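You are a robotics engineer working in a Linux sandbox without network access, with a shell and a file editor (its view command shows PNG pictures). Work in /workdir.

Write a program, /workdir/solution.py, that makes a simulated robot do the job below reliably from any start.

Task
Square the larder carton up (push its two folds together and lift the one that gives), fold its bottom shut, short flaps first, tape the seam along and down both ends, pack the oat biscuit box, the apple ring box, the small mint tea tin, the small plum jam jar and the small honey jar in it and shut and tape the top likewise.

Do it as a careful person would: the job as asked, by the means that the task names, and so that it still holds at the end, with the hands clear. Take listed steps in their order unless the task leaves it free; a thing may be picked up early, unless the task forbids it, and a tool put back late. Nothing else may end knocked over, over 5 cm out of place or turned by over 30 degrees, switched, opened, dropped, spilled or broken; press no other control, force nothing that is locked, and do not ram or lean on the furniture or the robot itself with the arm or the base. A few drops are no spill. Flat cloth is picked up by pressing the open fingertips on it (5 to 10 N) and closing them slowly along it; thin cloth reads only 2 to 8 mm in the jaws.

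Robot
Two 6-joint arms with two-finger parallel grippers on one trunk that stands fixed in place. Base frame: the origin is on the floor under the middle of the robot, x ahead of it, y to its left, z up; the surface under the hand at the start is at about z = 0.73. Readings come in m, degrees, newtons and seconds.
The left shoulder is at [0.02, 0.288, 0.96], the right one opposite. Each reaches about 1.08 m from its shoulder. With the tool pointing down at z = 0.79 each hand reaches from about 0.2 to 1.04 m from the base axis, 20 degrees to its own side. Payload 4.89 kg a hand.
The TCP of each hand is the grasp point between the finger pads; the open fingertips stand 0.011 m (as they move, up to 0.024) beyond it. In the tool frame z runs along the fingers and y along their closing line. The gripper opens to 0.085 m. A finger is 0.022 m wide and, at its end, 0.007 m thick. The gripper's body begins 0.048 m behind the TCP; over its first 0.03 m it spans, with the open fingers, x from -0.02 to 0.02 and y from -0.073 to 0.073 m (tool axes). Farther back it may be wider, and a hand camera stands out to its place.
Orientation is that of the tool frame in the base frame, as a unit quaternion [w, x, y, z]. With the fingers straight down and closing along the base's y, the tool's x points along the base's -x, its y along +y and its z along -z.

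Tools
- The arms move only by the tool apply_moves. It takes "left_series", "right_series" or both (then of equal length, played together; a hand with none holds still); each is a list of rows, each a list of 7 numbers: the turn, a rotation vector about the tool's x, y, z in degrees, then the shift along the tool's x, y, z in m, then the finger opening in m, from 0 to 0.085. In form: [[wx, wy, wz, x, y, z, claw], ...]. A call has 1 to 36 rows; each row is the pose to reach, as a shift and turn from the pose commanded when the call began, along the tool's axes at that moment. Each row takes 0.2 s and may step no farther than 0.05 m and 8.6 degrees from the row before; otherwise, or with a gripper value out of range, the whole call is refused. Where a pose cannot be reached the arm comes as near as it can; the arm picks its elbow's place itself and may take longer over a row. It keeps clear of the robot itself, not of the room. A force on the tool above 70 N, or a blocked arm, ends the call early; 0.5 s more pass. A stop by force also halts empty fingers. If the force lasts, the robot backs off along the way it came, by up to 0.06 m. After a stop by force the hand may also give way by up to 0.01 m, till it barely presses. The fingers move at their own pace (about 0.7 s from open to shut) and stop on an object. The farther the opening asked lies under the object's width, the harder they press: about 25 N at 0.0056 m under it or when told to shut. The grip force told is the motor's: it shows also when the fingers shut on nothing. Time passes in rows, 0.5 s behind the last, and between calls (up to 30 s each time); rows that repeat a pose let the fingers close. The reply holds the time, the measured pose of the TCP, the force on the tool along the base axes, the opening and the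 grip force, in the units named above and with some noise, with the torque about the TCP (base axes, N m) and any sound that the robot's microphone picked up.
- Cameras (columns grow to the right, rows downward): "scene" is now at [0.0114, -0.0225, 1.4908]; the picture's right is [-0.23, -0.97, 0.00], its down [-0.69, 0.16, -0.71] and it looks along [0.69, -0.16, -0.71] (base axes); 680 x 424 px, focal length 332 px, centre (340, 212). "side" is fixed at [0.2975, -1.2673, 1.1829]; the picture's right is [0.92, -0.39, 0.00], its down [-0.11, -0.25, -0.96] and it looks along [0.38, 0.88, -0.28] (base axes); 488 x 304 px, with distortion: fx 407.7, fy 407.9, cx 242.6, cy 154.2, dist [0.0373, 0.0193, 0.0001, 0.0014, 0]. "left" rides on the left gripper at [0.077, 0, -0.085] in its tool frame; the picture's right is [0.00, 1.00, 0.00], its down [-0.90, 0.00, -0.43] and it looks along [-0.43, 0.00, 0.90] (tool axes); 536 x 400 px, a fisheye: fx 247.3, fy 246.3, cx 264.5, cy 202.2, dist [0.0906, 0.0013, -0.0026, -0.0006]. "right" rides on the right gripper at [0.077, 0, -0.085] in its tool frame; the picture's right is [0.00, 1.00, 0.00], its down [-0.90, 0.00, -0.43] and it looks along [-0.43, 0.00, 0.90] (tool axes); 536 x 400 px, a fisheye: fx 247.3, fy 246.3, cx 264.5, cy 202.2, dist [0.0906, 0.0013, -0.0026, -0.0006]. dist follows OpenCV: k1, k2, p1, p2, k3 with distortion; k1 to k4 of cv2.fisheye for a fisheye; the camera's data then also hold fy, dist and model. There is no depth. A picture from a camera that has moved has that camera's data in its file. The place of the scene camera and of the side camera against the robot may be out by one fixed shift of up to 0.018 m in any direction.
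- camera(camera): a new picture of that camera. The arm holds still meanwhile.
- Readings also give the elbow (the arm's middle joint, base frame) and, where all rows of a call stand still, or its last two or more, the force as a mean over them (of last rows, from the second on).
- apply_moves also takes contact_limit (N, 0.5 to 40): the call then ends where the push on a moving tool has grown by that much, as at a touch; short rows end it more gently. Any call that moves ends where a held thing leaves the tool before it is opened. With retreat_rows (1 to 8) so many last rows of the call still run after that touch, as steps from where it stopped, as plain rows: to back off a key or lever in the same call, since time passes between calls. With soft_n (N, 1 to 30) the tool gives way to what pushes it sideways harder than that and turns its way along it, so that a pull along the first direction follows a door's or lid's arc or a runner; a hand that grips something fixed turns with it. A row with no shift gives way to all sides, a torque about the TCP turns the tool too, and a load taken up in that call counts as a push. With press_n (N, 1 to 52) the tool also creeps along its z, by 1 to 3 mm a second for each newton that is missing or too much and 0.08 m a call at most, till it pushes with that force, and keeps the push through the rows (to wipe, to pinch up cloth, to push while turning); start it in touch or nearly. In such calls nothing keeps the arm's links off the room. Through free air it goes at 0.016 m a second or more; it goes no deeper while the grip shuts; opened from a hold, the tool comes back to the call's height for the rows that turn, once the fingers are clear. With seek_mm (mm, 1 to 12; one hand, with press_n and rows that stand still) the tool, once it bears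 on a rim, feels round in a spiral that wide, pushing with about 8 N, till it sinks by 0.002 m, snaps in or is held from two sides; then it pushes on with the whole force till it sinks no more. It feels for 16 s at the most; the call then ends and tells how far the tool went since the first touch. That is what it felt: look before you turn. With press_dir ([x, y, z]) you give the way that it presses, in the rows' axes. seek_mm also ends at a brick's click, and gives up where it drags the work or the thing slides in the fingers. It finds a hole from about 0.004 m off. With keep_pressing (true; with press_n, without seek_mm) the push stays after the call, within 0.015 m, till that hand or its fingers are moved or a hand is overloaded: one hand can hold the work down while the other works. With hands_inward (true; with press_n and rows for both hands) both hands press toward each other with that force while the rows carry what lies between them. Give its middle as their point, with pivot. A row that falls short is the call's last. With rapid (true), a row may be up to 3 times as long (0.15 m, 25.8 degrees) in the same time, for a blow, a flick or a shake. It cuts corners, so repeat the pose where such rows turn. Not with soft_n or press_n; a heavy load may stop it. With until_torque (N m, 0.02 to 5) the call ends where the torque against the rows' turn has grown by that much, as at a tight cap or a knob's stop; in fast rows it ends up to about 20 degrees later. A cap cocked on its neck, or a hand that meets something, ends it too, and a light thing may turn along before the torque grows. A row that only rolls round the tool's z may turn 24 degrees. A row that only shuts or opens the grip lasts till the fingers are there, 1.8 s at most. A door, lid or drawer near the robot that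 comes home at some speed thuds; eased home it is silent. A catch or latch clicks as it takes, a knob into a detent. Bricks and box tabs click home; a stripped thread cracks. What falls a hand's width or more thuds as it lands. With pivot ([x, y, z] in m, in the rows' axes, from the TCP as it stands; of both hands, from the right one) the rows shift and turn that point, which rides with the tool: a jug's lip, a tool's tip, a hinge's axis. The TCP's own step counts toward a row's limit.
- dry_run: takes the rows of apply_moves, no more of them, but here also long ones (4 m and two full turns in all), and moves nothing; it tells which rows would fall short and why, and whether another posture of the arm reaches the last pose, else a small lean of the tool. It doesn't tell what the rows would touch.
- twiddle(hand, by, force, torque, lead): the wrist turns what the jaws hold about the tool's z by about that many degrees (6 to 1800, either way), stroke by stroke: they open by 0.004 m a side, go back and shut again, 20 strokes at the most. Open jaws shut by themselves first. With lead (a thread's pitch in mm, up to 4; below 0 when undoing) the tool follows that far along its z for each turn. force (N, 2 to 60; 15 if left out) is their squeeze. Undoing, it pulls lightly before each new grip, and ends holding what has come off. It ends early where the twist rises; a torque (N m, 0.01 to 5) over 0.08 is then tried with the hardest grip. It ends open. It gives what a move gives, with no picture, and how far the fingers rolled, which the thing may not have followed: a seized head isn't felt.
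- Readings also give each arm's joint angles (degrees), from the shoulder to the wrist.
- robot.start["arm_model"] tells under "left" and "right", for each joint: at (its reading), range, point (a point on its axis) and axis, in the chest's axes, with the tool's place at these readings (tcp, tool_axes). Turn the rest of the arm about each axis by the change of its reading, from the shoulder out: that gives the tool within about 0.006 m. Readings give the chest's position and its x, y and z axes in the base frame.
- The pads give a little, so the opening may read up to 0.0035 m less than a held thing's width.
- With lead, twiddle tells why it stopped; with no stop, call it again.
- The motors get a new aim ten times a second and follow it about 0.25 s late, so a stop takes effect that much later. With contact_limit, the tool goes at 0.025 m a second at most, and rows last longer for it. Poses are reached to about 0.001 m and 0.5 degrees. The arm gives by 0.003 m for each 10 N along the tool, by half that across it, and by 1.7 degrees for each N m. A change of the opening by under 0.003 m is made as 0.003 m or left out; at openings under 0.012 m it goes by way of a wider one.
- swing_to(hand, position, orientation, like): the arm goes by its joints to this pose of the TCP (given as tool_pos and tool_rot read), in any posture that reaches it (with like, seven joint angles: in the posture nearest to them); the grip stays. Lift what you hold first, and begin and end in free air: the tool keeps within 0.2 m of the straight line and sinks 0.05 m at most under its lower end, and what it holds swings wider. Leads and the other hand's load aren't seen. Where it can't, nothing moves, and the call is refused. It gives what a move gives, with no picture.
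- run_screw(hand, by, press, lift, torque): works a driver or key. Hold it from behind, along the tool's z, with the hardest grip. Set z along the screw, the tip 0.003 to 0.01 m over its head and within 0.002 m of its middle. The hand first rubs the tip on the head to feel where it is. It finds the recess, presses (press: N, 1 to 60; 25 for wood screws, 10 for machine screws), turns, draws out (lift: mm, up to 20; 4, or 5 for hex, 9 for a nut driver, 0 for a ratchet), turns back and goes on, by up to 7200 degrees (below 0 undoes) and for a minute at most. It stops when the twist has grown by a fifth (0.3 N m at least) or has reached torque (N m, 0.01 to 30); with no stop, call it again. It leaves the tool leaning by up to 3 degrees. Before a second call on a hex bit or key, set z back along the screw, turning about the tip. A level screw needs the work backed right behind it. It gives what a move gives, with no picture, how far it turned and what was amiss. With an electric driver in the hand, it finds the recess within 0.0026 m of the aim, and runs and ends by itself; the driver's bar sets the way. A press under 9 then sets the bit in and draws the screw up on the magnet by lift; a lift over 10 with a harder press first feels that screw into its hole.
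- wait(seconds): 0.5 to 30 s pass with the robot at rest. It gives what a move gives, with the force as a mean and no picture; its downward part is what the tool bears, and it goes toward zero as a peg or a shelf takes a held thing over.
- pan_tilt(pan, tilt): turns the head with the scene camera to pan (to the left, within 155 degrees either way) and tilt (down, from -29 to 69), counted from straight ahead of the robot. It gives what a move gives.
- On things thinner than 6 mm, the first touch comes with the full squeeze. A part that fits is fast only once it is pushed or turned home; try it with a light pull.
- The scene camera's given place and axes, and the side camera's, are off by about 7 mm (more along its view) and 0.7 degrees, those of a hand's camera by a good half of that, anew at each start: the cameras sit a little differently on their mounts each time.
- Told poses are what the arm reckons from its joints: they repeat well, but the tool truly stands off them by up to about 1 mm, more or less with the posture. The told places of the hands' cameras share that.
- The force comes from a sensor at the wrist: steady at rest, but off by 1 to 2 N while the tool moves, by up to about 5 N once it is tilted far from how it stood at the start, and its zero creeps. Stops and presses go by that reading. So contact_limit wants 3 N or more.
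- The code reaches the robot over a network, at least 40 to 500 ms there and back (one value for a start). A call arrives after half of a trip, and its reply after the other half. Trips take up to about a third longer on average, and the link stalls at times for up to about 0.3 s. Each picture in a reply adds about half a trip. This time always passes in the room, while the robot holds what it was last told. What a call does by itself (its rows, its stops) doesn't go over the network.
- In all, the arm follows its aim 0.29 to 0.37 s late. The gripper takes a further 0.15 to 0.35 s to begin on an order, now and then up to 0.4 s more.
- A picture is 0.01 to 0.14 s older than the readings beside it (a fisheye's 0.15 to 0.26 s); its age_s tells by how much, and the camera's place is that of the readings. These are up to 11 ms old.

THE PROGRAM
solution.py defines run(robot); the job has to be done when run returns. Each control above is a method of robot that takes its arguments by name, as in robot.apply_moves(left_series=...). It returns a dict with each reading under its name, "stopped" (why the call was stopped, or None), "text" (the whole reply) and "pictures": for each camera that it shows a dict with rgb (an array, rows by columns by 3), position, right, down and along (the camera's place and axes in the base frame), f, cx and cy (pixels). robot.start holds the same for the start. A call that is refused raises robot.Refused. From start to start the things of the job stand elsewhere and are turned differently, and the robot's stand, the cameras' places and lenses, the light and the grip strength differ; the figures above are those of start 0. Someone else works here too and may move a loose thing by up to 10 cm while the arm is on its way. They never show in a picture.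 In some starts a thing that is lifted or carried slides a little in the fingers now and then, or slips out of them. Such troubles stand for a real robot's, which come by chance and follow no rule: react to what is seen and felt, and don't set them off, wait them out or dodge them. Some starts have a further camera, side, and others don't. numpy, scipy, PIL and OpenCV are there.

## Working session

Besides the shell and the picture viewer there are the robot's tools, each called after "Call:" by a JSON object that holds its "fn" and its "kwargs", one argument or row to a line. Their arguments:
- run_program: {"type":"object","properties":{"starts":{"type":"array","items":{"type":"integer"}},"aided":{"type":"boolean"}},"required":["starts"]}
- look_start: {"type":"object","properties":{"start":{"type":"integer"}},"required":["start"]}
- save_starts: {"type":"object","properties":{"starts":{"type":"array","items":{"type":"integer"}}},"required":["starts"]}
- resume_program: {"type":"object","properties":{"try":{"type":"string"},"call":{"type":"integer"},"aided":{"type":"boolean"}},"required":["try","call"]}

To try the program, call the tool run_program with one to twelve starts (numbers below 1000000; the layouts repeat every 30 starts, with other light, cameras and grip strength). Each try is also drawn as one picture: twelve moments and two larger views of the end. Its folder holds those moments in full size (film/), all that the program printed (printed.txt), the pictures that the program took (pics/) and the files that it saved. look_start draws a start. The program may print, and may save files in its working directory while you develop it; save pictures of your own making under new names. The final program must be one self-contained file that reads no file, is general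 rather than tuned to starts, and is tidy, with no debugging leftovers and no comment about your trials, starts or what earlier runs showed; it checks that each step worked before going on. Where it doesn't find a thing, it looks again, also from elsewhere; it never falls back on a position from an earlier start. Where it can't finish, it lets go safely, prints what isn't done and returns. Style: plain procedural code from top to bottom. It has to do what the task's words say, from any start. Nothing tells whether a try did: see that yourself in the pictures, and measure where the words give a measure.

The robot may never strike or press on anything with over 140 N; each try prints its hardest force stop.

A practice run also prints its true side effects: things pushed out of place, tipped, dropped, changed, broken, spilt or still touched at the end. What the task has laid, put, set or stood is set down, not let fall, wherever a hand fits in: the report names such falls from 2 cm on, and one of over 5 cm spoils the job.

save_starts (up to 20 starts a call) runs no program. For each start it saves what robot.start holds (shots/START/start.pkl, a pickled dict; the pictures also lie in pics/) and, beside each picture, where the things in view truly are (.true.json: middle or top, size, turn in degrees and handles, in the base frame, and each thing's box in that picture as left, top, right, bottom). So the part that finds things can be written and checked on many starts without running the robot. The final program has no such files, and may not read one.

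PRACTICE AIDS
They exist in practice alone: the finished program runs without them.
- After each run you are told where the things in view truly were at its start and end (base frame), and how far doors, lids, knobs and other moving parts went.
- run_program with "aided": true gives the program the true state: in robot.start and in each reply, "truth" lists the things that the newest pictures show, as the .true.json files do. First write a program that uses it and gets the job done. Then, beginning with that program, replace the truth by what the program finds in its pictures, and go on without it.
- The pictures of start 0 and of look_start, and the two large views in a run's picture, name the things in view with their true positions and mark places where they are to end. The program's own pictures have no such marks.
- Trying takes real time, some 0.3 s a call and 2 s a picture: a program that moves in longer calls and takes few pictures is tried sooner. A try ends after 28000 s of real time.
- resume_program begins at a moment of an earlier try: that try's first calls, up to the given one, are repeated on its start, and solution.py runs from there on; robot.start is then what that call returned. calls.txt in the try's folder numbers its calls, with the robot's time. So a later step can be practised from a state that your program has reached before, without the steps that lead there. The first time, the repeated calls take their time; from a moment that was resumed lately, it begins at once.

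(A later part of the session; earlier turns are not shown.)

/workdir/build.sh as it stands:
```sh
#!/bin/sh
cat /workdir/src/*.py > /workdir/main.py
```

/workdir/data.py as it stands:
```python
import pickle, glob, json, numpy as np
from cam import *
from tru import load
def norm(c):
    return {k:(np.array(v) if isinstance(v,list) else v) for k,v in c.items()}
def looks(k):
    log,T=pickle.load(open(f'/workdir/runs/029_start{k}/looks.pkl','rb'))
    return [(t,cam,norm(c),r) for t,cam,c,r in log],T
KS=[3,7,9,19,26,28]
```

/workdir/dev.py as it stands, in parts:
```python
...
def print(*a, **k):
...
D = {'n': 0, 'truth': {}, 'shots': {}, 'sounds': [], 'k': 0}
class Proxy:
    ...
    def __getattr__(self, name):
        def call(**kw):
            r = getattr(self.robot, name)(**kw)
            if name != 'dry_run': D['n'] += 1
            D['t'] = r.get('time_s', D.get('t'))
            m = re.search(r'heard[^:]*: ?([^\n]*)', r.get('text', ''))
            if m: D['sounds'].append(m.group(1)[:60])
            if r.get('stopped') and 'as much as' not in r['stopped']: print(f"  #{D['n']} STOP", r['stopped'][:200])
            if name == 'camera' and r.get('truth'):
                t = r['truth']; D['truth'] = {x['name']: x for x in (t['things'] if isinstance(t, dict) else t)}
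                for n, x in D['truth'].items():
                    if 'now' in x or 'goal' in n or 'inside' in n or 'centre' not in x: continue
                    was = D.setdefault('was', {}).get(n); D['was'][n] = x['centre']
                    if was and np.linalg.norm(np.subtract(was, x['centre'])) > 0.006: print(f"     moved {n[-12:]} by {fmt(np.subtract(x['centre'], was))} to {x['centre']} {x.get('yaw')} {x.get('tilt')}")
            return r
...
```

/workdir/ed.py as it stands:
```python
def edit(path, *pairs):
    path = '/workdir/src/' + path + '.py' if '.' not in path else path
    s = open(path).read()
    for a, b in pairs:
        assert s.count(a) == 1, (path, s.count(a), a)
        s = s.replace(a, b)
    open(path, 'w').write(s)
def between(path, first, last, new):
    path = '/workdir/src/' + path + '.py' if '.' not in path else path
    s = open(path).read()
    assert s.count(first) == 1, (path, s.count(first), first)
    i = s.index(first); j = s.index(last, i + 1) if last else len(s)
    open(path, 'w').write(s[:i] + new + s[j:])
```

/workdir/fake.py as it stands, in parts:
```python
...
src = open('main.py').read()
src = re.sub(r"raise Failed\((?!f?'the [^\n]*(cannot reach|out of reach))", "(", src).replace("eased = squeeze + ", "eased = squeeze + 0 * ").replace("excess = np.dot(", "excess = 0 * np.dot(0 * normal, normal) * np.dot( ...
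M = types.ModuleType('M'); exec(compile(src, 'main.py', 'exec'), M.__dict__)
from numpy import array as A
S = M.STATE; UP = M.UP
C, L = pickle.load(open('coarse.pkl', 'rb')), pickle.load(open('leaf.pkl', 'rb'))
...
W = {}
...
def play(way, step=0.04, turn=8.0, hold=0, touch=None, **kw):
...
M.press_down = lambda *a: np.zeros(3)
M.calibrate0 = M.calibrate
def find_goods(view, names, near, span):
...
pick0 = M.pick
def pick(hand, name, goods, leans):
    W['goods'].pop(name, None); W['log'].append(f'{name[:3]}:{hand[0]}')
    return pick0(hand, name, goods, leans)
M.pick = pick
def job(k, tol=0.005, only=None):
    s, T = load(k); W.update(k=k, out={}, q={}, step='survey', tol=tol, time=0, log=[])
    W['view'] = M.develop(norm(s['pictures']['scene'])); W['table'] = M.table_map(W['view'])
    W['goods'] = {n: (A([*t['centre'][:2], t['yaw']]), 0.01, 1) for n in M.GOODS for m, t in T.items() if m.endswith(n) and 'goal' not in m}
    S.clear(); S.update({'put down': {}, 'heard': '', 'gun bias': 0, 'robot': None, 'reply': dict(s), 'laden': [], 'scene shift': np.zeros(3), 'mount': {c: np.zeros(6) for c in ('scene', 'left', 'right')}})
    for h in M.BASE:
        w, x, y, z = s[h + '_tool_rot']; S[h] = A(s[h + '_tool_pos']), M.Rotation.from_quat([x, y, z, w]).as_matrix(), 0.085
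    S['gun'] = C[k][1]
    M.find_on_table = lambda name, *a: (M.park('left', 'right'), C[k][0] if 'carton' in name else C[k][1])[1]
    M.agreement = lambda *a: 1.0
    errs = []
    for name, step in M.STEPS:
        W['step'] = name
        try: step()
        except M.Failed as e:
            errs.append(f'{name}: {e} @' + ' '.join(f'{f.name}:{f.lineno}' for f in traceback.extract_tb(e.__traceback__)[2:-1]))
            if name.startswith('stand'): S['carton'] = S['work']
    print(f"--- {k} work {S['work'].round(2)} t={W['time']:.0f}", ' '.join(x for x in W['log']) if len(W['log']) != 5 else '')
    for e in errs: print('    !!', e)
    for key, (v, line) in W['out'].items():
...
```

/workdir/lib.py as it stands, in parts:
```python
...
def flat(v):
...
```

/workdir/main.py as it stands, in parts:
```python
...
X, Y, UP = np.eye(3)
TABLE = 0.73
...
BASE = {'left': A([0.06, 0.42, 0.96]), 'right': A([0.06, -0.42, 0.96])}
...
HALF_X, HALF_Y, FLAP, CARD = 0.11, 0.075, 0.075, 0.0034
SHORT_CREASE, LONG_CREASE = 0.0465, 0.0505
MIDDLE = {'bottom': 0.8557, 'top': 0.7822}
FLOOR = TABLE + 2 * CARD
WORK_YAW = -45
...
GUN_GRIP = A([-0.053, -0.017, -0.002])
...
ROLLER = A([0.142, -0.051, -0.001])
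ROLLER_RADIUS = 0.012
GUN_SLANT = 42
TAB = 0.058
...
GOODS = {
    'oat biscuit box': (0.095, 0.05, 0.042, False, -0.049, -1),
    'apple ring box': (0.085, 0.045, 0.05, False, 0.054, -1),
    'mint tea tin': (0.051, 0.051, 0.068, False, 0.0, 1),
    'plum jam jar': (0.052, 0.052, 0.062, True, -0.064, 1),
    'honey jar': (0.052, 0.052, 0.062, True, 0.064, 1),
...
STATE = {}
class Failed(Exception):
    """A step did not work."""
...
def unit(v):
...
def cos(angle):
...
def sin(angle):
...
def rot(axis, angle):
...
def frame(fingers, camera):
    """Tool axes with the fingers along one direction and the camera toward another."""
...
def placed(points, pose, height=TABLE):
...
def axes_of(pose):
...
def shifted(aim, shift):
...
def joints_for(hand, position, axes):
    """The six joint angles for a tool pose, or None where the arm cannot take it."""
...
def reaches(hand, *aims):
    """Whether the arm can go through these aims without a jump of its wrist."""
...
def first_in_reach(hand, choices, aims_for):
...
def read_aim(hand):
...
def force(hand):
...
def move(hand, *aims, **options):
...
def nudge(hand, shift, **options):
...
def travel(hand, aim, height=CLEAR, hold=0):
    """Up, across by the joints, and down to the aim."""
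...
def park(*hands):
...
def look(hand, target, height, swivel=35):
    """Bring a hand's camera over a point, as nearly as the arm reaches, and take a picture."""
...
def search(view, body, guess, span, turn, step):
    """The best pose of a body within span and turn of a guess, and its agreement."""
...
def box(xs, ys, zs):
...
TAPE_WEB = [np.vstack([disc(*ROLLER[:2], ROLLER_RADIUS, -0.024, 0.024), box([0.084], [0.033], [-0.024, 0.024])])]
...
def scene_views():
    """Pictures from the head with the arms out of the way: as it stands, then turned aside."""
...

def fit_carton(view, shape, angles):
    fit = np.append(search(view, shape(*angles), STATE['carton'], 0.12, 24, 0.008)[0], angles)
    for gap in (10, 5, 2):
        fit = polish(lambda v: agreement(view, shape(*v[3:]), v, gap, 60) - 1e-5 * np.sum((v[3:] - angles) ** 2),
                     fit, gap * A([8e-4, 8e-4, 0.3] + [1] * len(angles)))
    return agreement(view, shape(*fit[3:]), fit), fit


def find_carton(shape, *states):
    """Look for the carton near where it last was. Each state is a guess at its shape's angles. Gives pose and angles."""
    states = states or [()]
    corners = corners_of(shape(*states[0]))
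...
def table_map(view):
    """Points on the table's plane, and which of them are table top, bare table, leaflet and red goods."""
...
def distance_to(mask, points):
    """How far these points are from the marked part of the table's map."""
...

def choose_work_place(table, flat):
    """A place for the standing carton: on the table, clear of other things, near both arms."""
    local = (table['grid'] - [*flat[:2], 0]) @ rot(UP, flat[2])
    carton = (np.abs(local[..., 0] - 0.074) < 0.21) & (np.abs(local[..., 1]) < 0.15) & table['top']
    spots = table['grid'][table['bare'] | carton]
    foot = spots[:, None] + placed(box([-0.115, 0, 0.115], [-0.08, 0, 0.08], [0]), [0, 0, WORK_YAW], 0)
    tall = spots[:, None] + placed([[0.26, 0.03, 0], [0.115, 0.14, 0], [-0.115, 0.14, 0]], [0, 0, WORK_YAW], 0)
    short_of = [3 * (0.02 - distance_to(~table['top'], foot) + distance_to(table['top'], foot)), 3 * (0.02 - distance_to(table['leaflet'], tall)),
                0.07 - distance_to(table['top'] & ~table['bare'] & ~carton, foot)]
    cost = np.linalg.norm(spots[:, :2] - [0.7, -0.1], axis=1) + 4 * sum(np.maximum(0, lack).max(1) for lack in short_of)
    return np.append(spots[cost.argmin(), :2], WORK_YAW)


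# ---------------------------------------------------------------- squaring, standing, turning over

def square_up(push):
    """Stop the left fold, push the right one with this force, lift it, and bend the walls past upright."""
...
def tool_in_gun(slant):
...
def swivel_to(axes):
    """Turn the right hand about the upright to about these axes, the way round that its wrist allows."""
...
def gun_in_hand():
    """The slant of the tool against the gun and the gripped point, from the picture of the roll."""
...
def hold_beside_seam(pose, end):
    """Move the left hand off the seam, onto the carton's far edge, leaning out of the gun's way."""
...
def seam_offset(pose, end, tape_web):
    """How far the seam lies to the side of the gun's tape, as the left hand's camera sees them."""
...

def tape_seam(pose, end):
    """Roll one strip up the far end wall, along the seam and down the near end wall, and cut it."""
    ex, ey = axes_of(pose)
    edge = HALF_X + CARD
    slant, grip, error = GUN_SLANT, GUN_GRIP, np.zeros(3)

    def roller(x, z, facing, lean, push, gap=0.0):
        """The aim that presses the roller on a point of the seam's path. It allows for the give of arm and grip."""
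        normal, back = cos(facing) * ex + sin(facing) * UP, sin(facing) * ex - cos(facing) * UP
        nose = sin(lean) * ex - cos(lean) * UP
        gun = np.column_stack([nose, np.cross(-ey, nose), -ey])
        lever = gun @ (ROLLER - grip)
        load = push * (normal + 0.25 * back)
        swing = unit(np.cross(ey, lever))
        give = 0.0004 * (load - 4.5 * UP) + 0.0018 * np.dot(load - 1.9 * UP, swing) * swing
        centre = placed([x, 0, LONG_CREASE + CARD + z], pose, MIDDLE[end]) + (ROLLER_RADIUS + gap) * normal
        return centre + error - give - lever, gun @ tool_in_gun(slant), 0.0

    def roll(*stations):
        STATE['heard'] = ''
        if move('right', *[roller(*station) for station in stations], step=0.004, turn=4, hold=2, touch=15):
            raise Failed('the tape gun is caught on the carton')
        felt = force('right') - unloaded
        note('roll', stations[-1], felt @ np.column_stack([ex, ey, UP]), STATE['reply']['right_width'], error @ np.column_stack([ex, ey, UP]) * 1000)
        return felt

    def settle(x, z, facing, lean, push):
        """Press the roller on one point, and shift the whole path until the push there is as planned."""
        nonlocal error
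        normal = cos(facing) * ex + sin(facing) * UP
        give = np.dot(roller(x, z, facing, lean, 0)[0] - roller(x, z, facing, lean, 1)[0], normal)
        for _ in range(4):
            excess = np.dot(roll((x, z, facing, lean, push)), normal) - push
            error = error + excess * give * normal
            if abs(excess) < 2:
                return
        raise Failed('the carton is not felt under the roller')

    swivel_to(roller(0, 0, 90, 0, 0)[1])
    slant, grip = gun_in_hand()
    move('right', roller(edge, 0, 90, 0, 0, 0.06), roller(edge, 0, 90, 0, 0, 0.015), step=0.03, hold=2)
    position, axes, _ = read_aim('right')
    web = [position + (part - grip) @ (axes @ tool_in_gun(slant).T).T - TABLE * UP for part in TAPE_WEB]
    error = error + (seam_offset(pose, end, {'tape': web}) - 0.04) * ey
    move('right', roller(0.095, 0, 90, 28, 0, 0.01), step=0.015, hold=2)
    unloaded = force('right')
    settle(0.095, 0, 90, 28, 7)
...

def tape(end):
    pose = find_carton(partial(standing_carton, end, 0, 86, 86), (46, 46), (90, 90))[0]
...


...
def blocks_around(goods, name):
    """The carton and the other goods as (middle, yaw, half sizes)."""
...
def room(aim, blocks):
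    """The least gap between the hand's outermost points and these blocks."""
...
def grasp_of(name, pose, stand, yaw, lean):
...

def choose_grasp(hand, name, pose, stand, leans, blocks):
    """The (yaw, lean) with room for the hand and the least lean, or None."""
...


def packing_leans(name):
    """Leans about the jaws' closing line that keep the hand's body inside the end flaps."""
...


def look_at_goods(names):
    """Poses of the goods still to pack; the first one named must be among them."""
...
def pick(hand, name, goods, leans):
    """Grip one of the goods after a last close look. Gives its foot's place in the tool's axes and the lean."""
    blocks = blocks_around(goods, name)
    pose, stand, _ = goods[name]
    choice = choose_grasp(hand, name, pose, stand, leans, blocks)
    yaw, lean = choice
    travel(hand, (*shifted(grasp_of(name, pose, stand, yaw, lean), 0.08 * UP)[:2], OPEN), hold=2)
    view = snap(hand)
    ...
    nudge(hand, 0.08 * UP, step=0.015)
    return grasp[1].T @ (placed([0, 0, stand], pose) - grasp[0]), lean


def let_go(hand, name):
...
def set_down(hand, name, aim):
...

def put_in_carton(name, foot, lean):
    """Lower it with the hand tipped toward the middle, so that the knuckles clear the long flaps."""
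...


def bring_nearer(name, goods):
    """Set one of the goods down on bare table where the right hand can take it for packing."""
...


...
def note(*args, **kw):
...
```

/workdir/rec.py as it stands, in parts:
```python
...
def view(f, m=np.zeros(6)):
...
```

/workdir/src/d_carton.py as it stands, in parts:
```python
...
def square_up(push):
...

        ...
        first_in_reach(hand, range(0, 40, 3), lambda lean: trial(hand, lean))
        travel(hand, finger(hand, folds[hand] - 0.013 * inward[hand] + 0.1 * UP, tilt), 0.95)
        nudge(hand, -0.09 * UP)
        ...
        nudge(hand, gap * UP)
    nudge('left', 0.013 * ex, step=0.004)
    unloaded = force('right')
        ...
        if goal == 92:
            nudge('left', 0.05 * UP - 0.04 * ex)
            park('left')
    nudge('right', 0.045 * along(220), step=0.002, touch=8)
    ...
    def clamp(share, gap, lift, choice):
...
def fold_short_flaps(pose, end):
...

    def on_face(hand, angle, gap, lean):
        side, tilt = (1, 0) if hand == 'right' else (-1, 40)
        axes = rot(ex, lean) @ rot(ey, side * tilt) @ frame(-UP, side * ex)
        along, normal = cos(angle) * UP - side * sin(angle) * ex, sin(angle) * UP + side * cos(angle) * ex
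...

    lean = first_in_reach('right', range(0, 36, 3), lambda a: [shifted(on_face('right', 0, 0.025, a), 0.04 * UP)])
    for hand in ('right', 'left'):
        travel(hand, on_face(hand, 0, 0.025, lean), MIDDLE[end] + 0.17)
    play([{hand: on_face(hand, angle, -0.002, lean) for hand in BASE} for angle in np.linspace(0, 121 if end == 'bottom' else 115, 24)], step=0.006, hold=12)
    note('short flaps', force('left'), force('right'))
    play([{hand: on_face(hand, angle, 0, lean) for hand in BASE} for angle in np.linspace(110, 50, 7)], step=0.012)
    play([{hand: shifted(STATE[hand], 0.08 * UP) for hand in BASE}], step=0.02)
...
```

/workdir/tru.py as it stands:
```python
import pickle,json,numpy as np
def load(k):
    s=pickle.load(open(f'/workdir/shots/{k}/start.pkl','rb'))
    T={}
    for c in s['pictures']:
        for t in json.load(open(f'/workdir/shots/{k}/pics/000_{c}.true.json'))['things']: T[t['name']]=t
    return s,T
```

View /tmp/v.png

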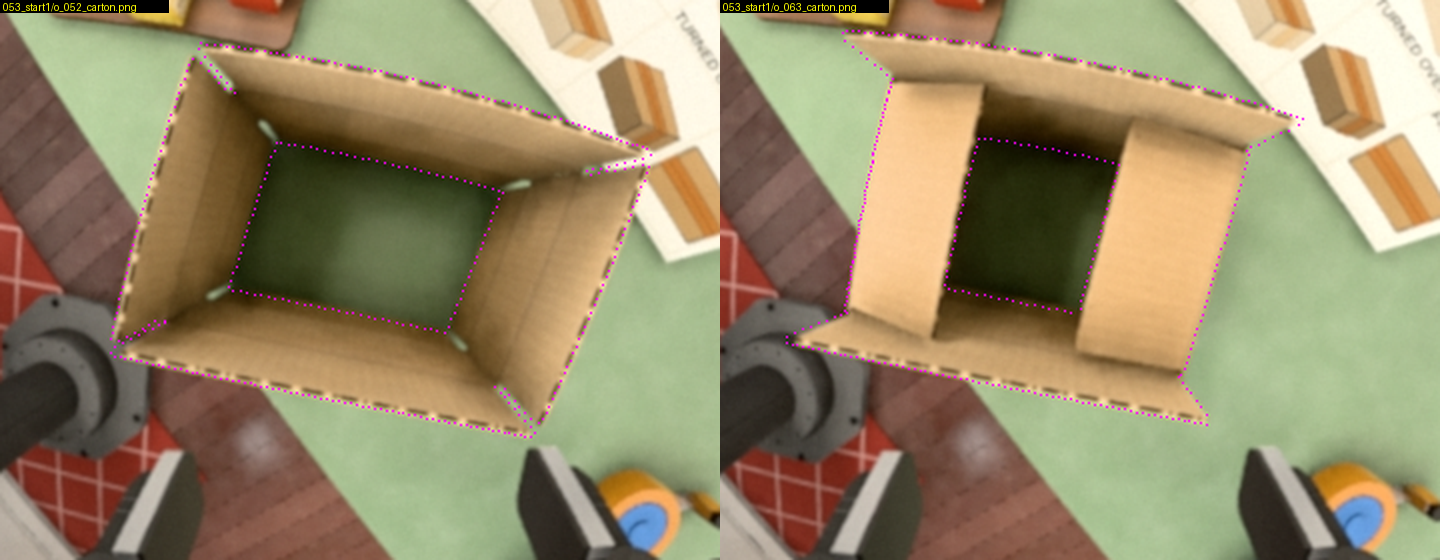

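```bash
cd /workdir && python3 - <<'EOF'
from ed import edit, between
between('e_tape', "def tape_seam(pose, end):", "def tape(end):", '''def roller(x, z, facing, lean, push, gap=0.0):
    """The aim that presses the gun's roller on a point of the seam's path. It allows for the give of arm and grip.

    The point lies x along the seam and z over it, on a face turned up from the far end wall by facing.
    """
    pose, end, slant, grip = STATE['taping']
    ex, ey = axes_of(pose)
    normal, back = cos(facing) * ex + sin(facing) * UP, sin(facing) * ex - cos(facing) * UP
    nose = sin(lean) * ex - cos(lean) * UP
    gun = np.column_stack([nose, np.cross(-ey, nose), -ey])
    lever = gun @ (ROLLER - grip)
    load = push * (normal + 0.25 * back)
    swing = unit(np.cross(ey, lever))
    give = 0.0004 * (load - 4.5 * UP) + 0.0018 * np.dot(load - 1.9 * UP, swing) * swing
    centre = placed([x, 0, LONG_CREASE + CARD + z], pose, MIDDLE[end]) + (ROLLER_RADIUS + gap) * normal
    return centre + STATE['path shift'] - give - lever, gun @ tool_in_gun(slant), 0.0


def hover(*station):
    STATE['station'] = station
    move('right', roller(*station, 0, 0.012), step=0.015, hold=2)
    STATE['unloaded'] = force('right')


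def roll(*stations):
    STATE['station'], STATE['heard'] = stations[-1][:4], ''
    if move('right', *[roller(*station) for station in stations], step=0.004, turn=4, hold=2, touch=20):
        raise Failed('the tape gun is caught on the carton')
    note('roll', stations[-1], (force('right') - STATE['unloaded']) @ rot(UP, STATE['taping'][0][2]), STATE['reply']['right_width'], STATE['path shift'] @ rot(UP, STATE['taping'][0][2]) * 1000)


def settle(x, z, facing, lean, push):
    """Press the roller on one point, and shift the whole path until the push there is as planned."""
    normal = cos(facing) * axes_of(STATE['taping'][0])[0] + sin(facing) * UP
    give = np.dot(roller(x, z, facing, lean, 0)[0] - roller(x, z, facing, lean, 1)[0], normal)
    for _ in range(5):
        roll((x, z, facing, lean, push))
        excess = np.dot(force('right') - STATE['unloaded'], normal) - push
        STATE['path shift'] = STATE['path shift'] + np.clip(excess * give, -0.005, 0.005) * normal
        if abs(excess) < 2:
            return
    raise Failed('the carton is not felt under the roller')


def lift_off():
    x, z, facing, lean = STATE['station']
    above = roller(x, 0.07, facing, 15, 0, 0.035)
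    move('right', roller(x, z, facing, lean, 0, 0.03), step=0.008)
    move('right', above, shifted(above, -0.15 * axes_of(STATE['taping'][0])[1]), step=0.02)


def lay_strip(pose, end):
    """Roll one strip up the far end wall, along the seam and down the near end wall, and cut it."""
    ex, ey = axes_of(pose)
    edge = HALF_X + CARD
    STATE['path shift'] = STATE['path shift'] - 0.04 * ey
    hover(0.095, 0, 90, 28)
    settle(0.095, 0, 90, 28, 7)
    nudge('right', 0.02 * UP, step=0.01)
    STATE['path shift'] = STATE['path shift'] + 0.04 * ey
    lean = first_in_reach('right', (-20, -10, 0), lambda a: [roller(edge, z, 0, a, 0, 0.02) for z in (0.02, -TAB)])
    move('right', roller(edge, 0.02, 0, lean, 0, 0.015), step=0.02)
    for aside in (0, 0.007, -0.014):
        STATE['path shift'] = STATE['path shift'] + aside * ey
        hover(edge, -TAB, 0, lean)
        settle(edge, -TAB, 0, lean, 4)
        roll((edge, -TAB, 0, lean, 6.5), (edge, 0.035 - TAB, 0, lean, 6.5))
        if 'rip' in STATE['heard']:
            break
        nudge('right', 0.02 * ex, step=0.01)
    else:
        raise Failed('the tape does not take')
    roll(*[(edge, 0, facing, lean + (10 - lean) * facing / 90, 6) for facing in range(0, 91, 15)], (0.085, 0, 90, 28, 8))
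    roll((0.07, 0, 90, 30, 9), (0.02, 0, 90, 30, 9), (0.02, 0, 90, 30, 5))
    hold_beside_seam(pose, end)
    settle(0.02, 0, 90, 30, 8)
    roll((-0.09, 0, 90, 55, 8), (-edge - 0.015, 0, 90, 62, 5))
    STATE['path shift'] = STATE['path shift'] - 0.004 * ex
    roll((-edge, -0.014, 180, 62, 0, 0.004), (-edge, -0.017, 180, 62, 3))
    settle(-edge, -0.017, 180, 62, 5)
    roll((-edge, -TAB, 180, 62, 6.5))
    for lean in (50, 42, 34):
        roll((-edge, -TAB, 180, lean, 5))
        if 'snap' in STATE['heard']:
            break


def tape_seam(pose, end):
    STATE['taping'], STATE['path shift'] = (pose, end, GUN_SLANT, GUN_GRIP), np.zeros(3)
    swivel_to(roller(0, 0, 90, 0, 0)[1])
    slant, grip = gun_in_hand()
    STATE['taping'] = pose, end, slant, grip
    move('right', *[roller(HALF_X, 0, 90, 0, 0, gap) for gap in (0.06, 0.015)], step=0.03, hold=2)
    position, axes, _ = read_aim('right')
    web = [position + (part - grip) @ (axes @ tool_in_gun(slant).T).T - TABLE * UP for part in TAPE_WEB]
    STATE['path shift'] = seam_offset(pose, end, {'tape': web}) * axes_of(pose)[1]
    try:
        lay_strip(pose, end)
    finally:
        if STATE['put down']:
            lift_off()
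    nudge('left', 0.03 * UP, step=0.01)


''')
edit('fake.py', ('''.replace("normal) - push\\n", "normal)\\n")''', '''.replace("normal) - push\\n", "normal)\\n")'''),
  ("M.calibrate0 = M.calibrate", """def fit_carton(view, shape, angles):
    n = W.setdefault('folds', {}).get(W['step'], 0)
    want = [(0, 0, 0, 0, 0), (0, 66, 66, 0, 0), (0, 86, 86, 46, 46)][min(n, 2)] if len(angles) == 5 else angles
    return (1.0 if tuple(want) == tuple(angles) else 0.9), np.append(S['carton'], angles)
M.fit_carton = fit_carton
for nm in ('fold_short_flaps', 'fold_long_flaps'):
    def wrap(*a, f=getattr(M, nm)):
        W['folds'][W['step']] = W['folds'].get(W['step'], 0) + 1
        f(*a)
    setattr(M, nm, wrap)
M.calibrate0 = M.calibrate"""), ("W.update(k=k, out={},", "W.update(k=k, folds={}, out={},"))
EOF
./build.sh; (python3 /tmp/dbg.py 7 21  > /tmp/a.txt 2>&1 & python3 /tmp/dbg.py 28 26 > /tmp/b.txt 2>&1; wait); grep -v "^     [0-9]" /tmp/a.txt /tmp/b.txt -h | cut -c1-200
```

```text
  no reach in tip the carton over right
      None None None
      None None None
      None None None
      [-27  77  18  67  25 162] [-26  79  10  62  25 163] [-25  85   6  66  24 165]
      None None None
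      None None None
--- 7 work [  0.88  -0.35 -45.  ] t=1014 
    !! tip the carton over: the right hand cannot reach @fir:8
  no reach in tape the bottom right
--- 21 work [  0.84  -0.1  -45.  ] t=1276 oat:l oat:r app:l app:r min:l min:r plu:l plu:r hon:l hon:r
       square the carton up right joint gun 4 square_up:579
       pack the oat biscuit box right FAR -1000 put_in_carton:1178T
       pack the oat biscuit box right LIMIT2 -2 put_in_carton:1188
  no reach in stand it bottom up right
      [-30  32 122 150  10 175] [   0   25   81  106   90 -141] [-12  10 102 112  90  33] [  9  24  87 112  90  54]
      [ -29   29  122  151   18 -180] [   0   25   81  106   90 -141] [-12  10 102 112  90  33] [  9  24  87 112  90  54]
      [ -28   26  121  150   26 -177] [   0   25   81  106   90 -141] [-12  10 102 112  90  33] [  9  24  87 112  90  54]
      [-30  32 122 150  10  -5] [  0  25  81 106  90  39] [ -12   10  102  112   90 -147] [   9   24   87  112   90 -126]
      [-29  29 122 151  18   0] [  0  25  81 106  90  39] [ -12   10  102  112   90 -147] [   9   24   87  112   90 -126]
      [-28  26 121 150  26   3] [  0  25  81 106  90  39] [ -12   10  102  112   90 -147] [   9   24   87  112   90 -126]
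  no reach in tape the bottom right
--- 28 work [  0.73  -0.14 -45.  ] t=1012 
    !! stand it bottom up: the right hand cannot reach @fir:8
--- 26 work [  0.9  -0.3 -45. ] t=1133 oat:r app:r plu:l plu:r hon:l hon:r
    !! pack the mint tea tin: the mint tea tin is out of reach @
```

```bash
cd /workdir && python3 - <<'EOF'
from ed import edit, between
edit('d_carton', ("(WORK_YAW - 180,), range", "(WORK_YAW - 180, WORK_YAW), range"),
 ("[clamp(share, 0.03, 0.02, c)['right'] for share in (0, 0.4, 1)]", "[clamp(share, gap, 0.02, c)['right'] for share, gap in ((0, 0.018), (0.4, 0), (1, 0.012))]"),
 ("travel(hand, clamp(0, 0.03, 0.02, choice)[hand])", "travel(hand, clamp(0, 0.018, 0.02, choice)[hand])"),
 ("    play([clamp(1, 0.03, 0.02, choice)], step=0.01)\n", "    play([clamp(1, 0.012, 0.02, choice)], step=0.01)\n"))
edit('c_find', ("[0.7, -0.1], axis=1)", "[0.66, -0.17], axis=1)"))
EOF
./build.sh; cat > /tmp/dbg2.py <<'EOF'
import sys; sys.path.insert(0,'/workdir')
import fake, numpy as np
from fake import M, S, W
np.set_printoptions(suppress=True, precision=3, linewidth=200)
b0=M.bring_nearer
def bn(name, goods):
    try: return b0(name, goods)
    except M.Failed:
        pose,stand,_=goods[name]; blocks=M.blocks_around(goods,name)
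        print(name,pose,[M.choose_grasp(h,name,pose,stand,(0, 8, -8, 16, -16, 24, -24, 32, -32),blocks) for h in ('left','right')])
        for yaw in pose[2]+np.arange(0,360,90 if 'tin' in name else 180):
            for lean in (0,16,-16,32,-32):
                aim=M.grasp_of(name,pose,stand,yaw,lean); j=M.joints_for('left',*aim[:2])
                if j is not None: print('   ',yaw,lean,j.round(),round(M.room(aim,blocks),4))
        raise
M.bring_nearer=bn
for k in map(int,sys.argv[1:]): fake.job(k)
EOF
(python3 /tmp/dbg2.py 16 26 7 > /tmp/a.txt 2>&1 & python3 /tmp/dbg2.py 23 28 21 > /tmp/b.txt 2>&1; wait); cat /tmp/a.txt /tmp/b.txt | cut -c1-200
```

```text
apple ring box [  0.817   0.236 -16.   ] [(np.float64(164.0), 0), None]
    -16.0 0 [  4.  50.  69. 120.  90. 168.] 0.0468
    -16.0 16 [  5.  61.  47.  92.  93. 169.] 0.0525
    -16.0 -16 [  2.  46.  86. 147.  86. 167.] 0.0327
    -16.0 -32 [  1.  46.  97. 174.  82. 167.] 0.0205
    164.0 0 [  4.  50.  69. 120.  90. -12.] 0.0468
    164.0 16 [  2.  46.  86. 147.  86. -13.] 0.0327
    164.0 -16 [  5.  61.  47.  92.  93. -11.] 0.0525
    164.0 32 [  1.  46.  97. 174.  82. -13.] 0.0205
--- 16 work [  0.75  -0.19 -45.  ] t=1020 oat:r min:r plu:r hon:r
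    !! pack the apple ring box: the apple ring box is out of reach @bn:7
mint tea tin [   1.019    0.05  -178.   ] [None, None]
    -178.0 32 [ 16.  81.  19. 131.  99.  15.] 0.0196
    2.0 -32 [  16.   81.   19.  131.   99. -165.] 0.0196
--- 26 work [  0.9  -0.3 -45. ] t=1133 oat:r app:r plu:l plu:r hon:l hon:r
    !! pack the mint tea tin: the mint tea tin is out of reach @bn:7
--- 7 work [  0.88  -0.35 -45.  ] t=1056 
       square the carton up left knuckle plum 4 square_up:580
       fold the bottom shut left FAR -1000 fold_short_flaps:746
       fold the bottom shut left LIMIT2 -2 fold_short_flaps:748
       tape the bottom left joint carton -1 hold_beside_seam:940
       fold the top shut left LIMIT2 -2 fold_short_flaps:748
oat biscuit box [ 0.837  0.271 -1.   ] [(np.float64(179.0), 0), None]
    -1.0 0 [   1.   53.   67.  119.   90. -180.] 0.0107
    -1.0 16 [   1.   63.   43.   90.   90. -180.] 0.0055
    -1.0 -16 [   1.   48.   83.  147.   90. -180.] 0.009
    -1.0 -32 [   1.   48.   94.  174.   90. -180.] 0.0092
    179.0 0 [  1.  53.  67. 119.  90.   0.] 0.0107
    179.0 16 [  1.  48.  83. 147.  90.   0.] 0.009
    179.0 -16 [ 1. 63. 43. 90. 90.  0.] 0.0055
    179.0 32 [  1.  48.  94. 174.  90.   0.] 0.0092
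apple ring box [ 0.817  0.362 -1.   ] [(np.float64(179.0), 0), None]
    -1.0 0 [ -6.  48.  74. 122.  90. 173.] 0.0469
    -1.0 16 [ -5.  57.  53.  95.  92. 174.] 0.0523
    -1.0 -16 [ -7.  44.  90. 149.  88. 173.] 0.0328
    -1.0 32 [ -5.  76.  17.  60.  93. 175.] 0.055
    -1.0 -32 [ -7.  44. 101. 177.  86. 173.] 0.0206
    179.0 0 [ -6.  48.  74. 122.  90.  -7.] 0.0469
    179.0 16 [ -7.  44.  90. 149.  88.  -7.] 0.0328
    179.0 -16 [-5. 57. 53. 95. 92. -6.] 0.0523
    179.0 32 [ -7.  44. 101. 177.  86.  -7.] 0.0206
    179.0 -32 [-5. 76. 17. 60. 93. -5.] 0.055
--- 23 work [  0.78  -0.17 -45.  ] t=1026 min:r min:r plu:r hon:r
    !! pack the oat biscuit box: the oat biscuit box is out of reach @bn:7
    !! pack the apple ring box: the apple ring box is out of reach @bn:7
--- 28 work [  0.67  -0.19 -45.  ] t=1044 
       square the carton up right knuckle gun 1 square_up:580
       tip the carton over left cam honey 2 tip_over:704
--- 21 work [  0.84  -0.17 -45.  ] t=1280 oat:l oat:r app:l app:r min:l min:r plu:l plu:r hon:l hon:r
       square the carton up right joint gun 4 square_up:579
```

```bash
cd /workdir && python3 - <<'EOF'
from ed import edit, between
between('c_find', "def choose_work_place(", None, '''def choose_work_place(table, flat):
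    """A place for the standing carton: on the table, clear of other things, near both arms."""
    local = (table['grid'] - [*flat[:2], 0]) @ rot(UP, flat[2])
    carton = (np.abs(local[..., 0] - 0.074) < 0.21) & (np.abs(local[..., 1]) < 0.15) & table['top']
    spots = table['grid'][table['bare'] | carton]
    foot = spots[:, None] + placed(box([-0.115, 0, 0.115], [-0.08, 0, 0.08], [0]), [0, 0, WORK_YAW], 0)
    tall = spots[:, None] + placed([[0.26, 0.03, 0], [0.115, 0.14, 0], [-0.115, 0.14, 0]], [0, 0, WORK_YAW], 0)
    free = distance_to(table['top'] & ~table['bare'] & ~carton, foot)
    lacks = [(12, 0.02 - distance_to(~table['top'], foot) + distance_to(table['top'], foot)),
             (12, 0.02 - distance_to(table['leaflet'], tall)), (4, 0.07 - free), (1.2, 0.15 - free),
             (2, np.linalg.norm(spots[:, None, :2] - BASE['left'][:2], axis=2) - 1.02)]
    cost = np.linalg.norm(spots[:, :2] - [0.66, -0.17], axis=1) + sum(weight * np.maximum(0, lack).max(1) for weight, lack in lacks)
    return np.append(spots[cost.argmin(), :2], WORK_YAW)


''')
edit('d_carton', ("folds[hand] - 0.013 * inward[hand]", "folds[hand] - 0.009 * inward[hand]"), ("nudge('left', 0.013 * ex, step=0.004)", "nudge('left', 0.009 * ex, step=0.004)"),
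 ("""    def on_face(hand, angle, gap, lean):
        side, tilt = (1, 0) if hand == 'right' else (-1, 40)
""", """    def on_face(hand, angle, gap, slants):
        side, tilt, lean = (1, 0, slants['right']) if hand == 'right' else (-1, slants['left'], slants['right'])
"""),
 ("""    lean = first_in_reach('right', range(0, 36, 3), lambda a: [shifted(on_face('right', 0, 0.025, a), 0.04 * UP)])
""", """    lean = first_in_reach('right', range(0, 36, 3), lambda a: [shifted(on_face('right', 0, 0.025, a, 0), 0.04 * UP)])
    tilt = first_in_reach('left', (40, 46, 52), lambda a: [on_face('left', angle, 0, lean, a) for angle in (0, 90, 121)])
"""))
edit('d_carton', ("""    def on_face(hand, angle, gap, slants):
        side, tilt, lean = (1, 0, slants['right']) if hand == 'right' else (-1, slants['left'], slants['right'])
""", """    def on_face(hand, angle, gap, lean, tilt):
        side, tilt = (1, 0) if hand == 'right' else (-1, tilt)
"""), ("on_face(hand, 0, 0.025, lean), MIDDLE", "on_face(hand, 0, 0.025, lean, tilt), MIDDLE"), ("on_face(hand, angle, -0.002, lean) for", "on_face(hand, angle, -0.002, lean, tilt) for"), ("on_face(hand, angle, 0, lean) for", "on_face(hand, angle, 0, lean, tilt) for"))
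between('f_pack', "def choose_grasp(", "def packing_leans", '''def grasps(hand, name, pose, stand, leans, blocks):
    """Each (yaw, lean) that is in reach and has room for the hand, the roomiest and most upright first."""
    length, width, _, is_round = GOODS[name][:4]
    options = []
    for yaw, lean in product(pose[2] + np.arange(0, 360, 15 if is_round else 90 if length == width else 180), leans):
        aim = grasp_of(name, pose, stand, yaw, lean)
        if reaches(hand, aim, shifted(aim, 0.08 * UP)) and room(aim, blocks) > 0.004:
            options.append((min(room(aim, blocks), 0.015) - 3e-4 * abs(lean) - 1e-5 * abs(joints_for(hand, *aim[:2])[5]), yaw, lean))
    return [option[1:] for option in sorted(options, reverse=True)]


''')
edit('f_pack', ("""def pick(hand, name, goods, leans):""", "def pick(hand, name, pose, stand, yaw, lean):"),
 ("""    blocks = blocks_around(goods, name)
    pose, stand, _ = goods[name]
    choice = choose_grasp(hand, name, pose, stand, leans, blocks)
    yaw, lean = choice
    travel""", "    travel"),
 (" Gives its foot's place in the tool's axes and the lean.", " Gives its foot's place in the tool's axes."),
 ("placed([0, 0, stand], pose) - grasp[0]), lean", "placed([0, 0, stand], pose) - grasp[0])"))
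between('f_pack', "def bring_nearer(", None, '''def bring_nearer(name, pose, stand, blocks):
    """Set one of the goods down on bare table where the right hand can take it for packing."""
    table = table_map(next(scene_views()))
    spots = table['grid'][::2, ::2].reshape(-1, 3)
    spots = spots[(distance_to(~table['bare'], spots) > 0.045) & (np.linalg.norm(spots - BASE['right'], axis=1) < 0.97)]
    spots = spots[np.argsort(np.linalg.norm(spots[:, :2] - pose[:2], axis=1))]
    for hand in ('left', 'right'):
        options = grasps(hand, name, pose, stand, range(-48, 49, 8), blocks)
        for (yaw, lean), spot, turn in product(options[:12], spots[:200], (0, 45, -45, 90, -90)):
            there = np.append(spot[:2], pose[2] + turn)
            aim = grasp_of(name, there, 0, yaw + turn, lean)
            if reaches(hand, aim, shifted(aim, 0.1 * UP)) and room(aim, blocks) > 0.015 and all(
                    grasps('right', name, there + [0.01, 0.01, error], 0, packing_leans(name), blocks) for error in (-5, 5)):
                pick(hand, name, pose, stand, yaw, lean)
                set_down(hand, name, (*aim[:2], STATE[hand][2]))
                park('left')
                return there
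    raise Failed(f'the {name} is out of reach')


def pack(names):
    name = names[0]
    find_carton(partial(standing_carton, 'top'))
    goods = look_at_goods(names)
    blocks = blocks_around(goods, name)
    for _ in range(2):
        pose, stand, _ = goods[name]
        for yaw, lean in grasps('right', name, pose, stand, packing_leans(name), blocks):
            return put_in_carton(name, pick('right', name, pose, stand, yaw, lean), lean)
        spot = bring_nearer(name, pose, stand, blocks)
        goods.update(find_goods(look('right', placed([0, 0, 0.06], spot), 0.24), [name], spot, 0.03))
    raise Failed(f'the {name} cannot be gripped for packing')


''')
edit('fake.py', ("def pick(hand, name, goods, leans):", "def pick(hand, name, *a):"), ("pick0(hand, name, goods, leans)", "pick0(hand, name, *a)"),
 ("    for name, step in M.STEPS:\n", "    import time; t0 = time.process_time()\n    for name, step in M.STEPS:\n"), ("t={W['time']:.0f}\"", "t={W['time']:.0f} cpu={time.process_time() - t0:.0f}\""),
 ("' '.join(x for x in W['log']) if len(W['log']) != 5 else ''", "len(W['log'])"))
open('fakeall.sh','w').write('''#!/bin/sh
seq 0 29 | xargs -P 2 -n 3 python3 fake.py > /tmp/fake.txt 2>&1
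python3 - <<'E'
import re
t=open('/tmp/fake.txt').read()
b=sorted(re.split(r'(?m)^(?=--- )',t)[1:], key=lambda x:int(x.split()[1]))
print(re.sub(r' +',' ',''.join(x if x.count('\\n')>1 else x.replace('\\n',' ') for x in b).replace('-45. ','').replace('work ',''))[:7000])
E
''')
EOF
./build.sh; chmod +x fakeall.sh; ./fakeall.sh
```

```text
--- 0 [ 0.73 -0.27 ] t=1109 cpu=6 6 --- 1 [ 0.82 -0.21 ] t=1245 cpu=8 9 --- 2 [ 0.79 -0.18 ] t=1053 cpu=6 5 --- 3 [ 0.85 -0.18 ] t=1301 cpu=8 10 --- 4 [ 0.64 -0.19 ] t=1108 cpu=6 6 --- 5 [ 0.78 -0.28 ] t=1190 cpu=7 8 --- 6 [ 0.74 -0.17 ] t=1267 cpu=8 10 --- 7 [ 0.88 -0.35 ] t=1056 cpu=6 5
 square the carton up left knuckle plum 3 square_up:582
 tape the bottom left joint carton -1 hold_beside_seam:943
--- 8 [ 0.77 -0.23 ] t=1194 cpu=7 8 --- 9 [ 0.72 -0.19 ] t=1188 cpu=7 8 --- 10 [ 0.77 -0.27 ] t=1199 cpu=7 8 --- 11 [ 0.74 -0.25 ] t=1067 cpu=6 5 --- 12 [ 0.74 -0.35 ] t=1064 cpu=6 5 --- 13 [ 0.76 -0.19 ] t=1051 cpu=6 5 --- 14 [ 0.77 -0.31 ] t=1117 cpu=6 6 --- 15 [ 0.78 -0.25 ] t=1064 cpu=6 5 --- 16 [ 0.75 -0.22 ] t=1022 cpu=6 4
 !! pack the apple ring box: the apple ring box is out of reach @
--- 17 [ 0.84 -0.24 ] t=1146 cpu=7 7 --- 18 [ 0.75 -0.27 ] t=1061 cpu=6 5 --- 19 [ 0.74 -0.27 ] t=1149 cpu=6 7 --- 20 [ 0.8 -0.28 ] t=1277 cpu=8 9
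 square the carton up right joint gun 4 square_up:581
--- 21 [ 0.84 -0.17 ] t=1277 cpu=8 10 --- 22 [ 0.84 -0.24 ] t=1175 cpu=7 7 --- 23 [ 0.78 -0.14 ] t=1191 cpu=8 8
 square the carton up left knuckle plum 3 square_up:614
 square the carton up left knuckle honey 2 square_up:617
--- 24 [ 0.78 -0.3 ] t=1065 cpu=6 5 --- 25 [ 0.68 -0.26 ] t=1092 cpu=6 6 --- 26 [ 0.9 -0.3 ] t=1214 cpu=7 8
 tape the bottom left joint carton -1 hold_beside_seam:943
 pack the oat biscuit box right FAR -1000 put_in_carton:1176T
 pack the oat biscuit box right LIMIT2 -7 put_in_carton:1177
 pack the apple ring box right FAR -1000 look:303T
--- 27 [ 0.78 -0.21 ] t=1141 cpu=6 7 --- 28 [ 0.73 -0.25 ] t=1055 cpu=6 5
 square the carton up right knuckle gun 5 square_up:582
--- 29 [ 0.79 -0.18 ] t=1120 cpu=6 6 
```

```bash
cd /workdir && python3 - <<'EOF'
from ed import edit, between
between('f_pack', "def put_in_carton(", "def bring_nearer", '''def packing_aim(name, foot, lean, up):
    """The aim with the thing this high over its place. Low down the hand tips toward the middle, to clear the long flaps."""
    pose = STATE['carton']
    ex = axes_of(pose)[0]
    width, height, _, x, side = GOODS[name][1:]
    tilt = np.interp(up, [0.08, 0.16], [13, 0])
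    axes = rot(ex, tilt * side) @ frame(-UP, ex if x <= 0 else -ex) @ rot(Y, -lean)
    y = side * (0.022 + (height - 0.018) * sin(tilt))
    return placed([x, y, up + width / 2 * sin(tilt)], pose, FLOOR) - axes @ foot, axes, STATE['right'][2]


def put_in_carton(name, foot, lean):
    aim = partial(packing_aim, name, foot, lean)
    outward = GOODS[name][5] * axes_of(STATE['carton'])[1]
    travel('right', aim(0.19), hold=1)
    if move('right', *map(aim, (0.16, 0.12, 0.08, 0.012)), step=0.006, touch=6) and STATE['right'][0][2] > aim(0.03)[0][2]:
        raise Failed(f'the {name} met something on the way into the carton')
    nudge('right', 0.003 * (outward + UP))
    touched = nudge('right', -0.025 * UP, step=0.002, touch=4)
    note('set', name, touched, STATE['right'][0] - aim(0)[0], force('right'))
    if not touched:
        raise Failed(f'the floor was not felt under the {name}')
    let_go('right', name)
    nudge('right', 0.025 * UP, step=0.005)
    move('right', *map(aim, (0.045, 0.08, 0.12, 0.16)), step=0.02)


''')
edit('fake.py', ("M.calibrate0 = M.calibrate", '''tm0 = M.table_map
def table_map(view):
    t = tm0(view)
    if W.get('step', '').startswith('pack'):
        f = C[W['k']][0]; l = (t['grid'] - [*f[:2], 0]) @ M.rot(UP, f[2])
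        t['bare'] = t['bare'] | ((np.abs(l[..., 0] - 0.074) < 0.21) & (np.abs(l[..., 1]) < 0.15) & t['top'])
        c = S['carton']
        for share in np.linspace(0, 0.18 / 0.76, 8):
            l = (t['grid'] + share * (view['eye'] - t['grid']) - [*c[:2], 0]) @ M.rot(UP, c[2])
            t['bare'] &= ~((np.abs(l[..., 0]) < 0.116) & (np.abs(l[..., 1]) < 0.082))
    return t
M.table_map = table_map
M.calibrate0 = M.calibrate'''))
EOF
./build.sh; (python3 fake.py 16 26 > /tmp/a.txt 2>&1 & python3 fake.py 23 6 > /tmp/b.txt 2>&1; wait); cat /tmp/a.txt /tmp/b.txt | cut -c1-200
```

```text
--- 16 work [  0.75  -0.22 -45.  ] t=1096 cpu=6 6
       square the carton up left knuckle plum -3 square_up:617
--- 26 work [  0.9  -0.3 -45. ] t=1215 cpu=7 8
       tape the bottom left joint carton -1 hold_beside_seam:943
--- 23 work [  0.78  -0.14 -45.  ] t=1184 cpu=6 8
       square the carton up left knuckle plum 3 square_up:614
       square the carton up left knuckle honey 2 square_up:617
--- 6 work [  0.74  -0.17 -45.  ] t=1266 cpu=7 10
```

```bash
cd /workdir && python3 - <<'EOF'
from ed import edit, between
edit('d_carton', ("            nudge('left', 0.05 * UP - 0.04 * ex)\n", "            move('left', shifted(STATE['left'], 0.012 * (UP - ex)), shifted(STATE['left'], 0.1 * UP - 0.03 * ex))\n"))
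edit('dev.py', ("""            if r.get('stopped') and 'as much as' not in""", """            if name == 'apply_moves' and re.search('short|reach|limit|itself', r['text']) and not r.get('stopped'): print(f"  #{D['n']} TEXT", r['text'][:300].replace('\\n', ' '))
            if r.get('stopped') and 'as much as' not in"""))
EOF
./build.sh; python3 fake.py 16
```

```text
--- 16 work [  0.75  -0.22 -45.  ] t=1096 cpu=6 6
       square the carton up left knuckle plum 1 square_up:617
```

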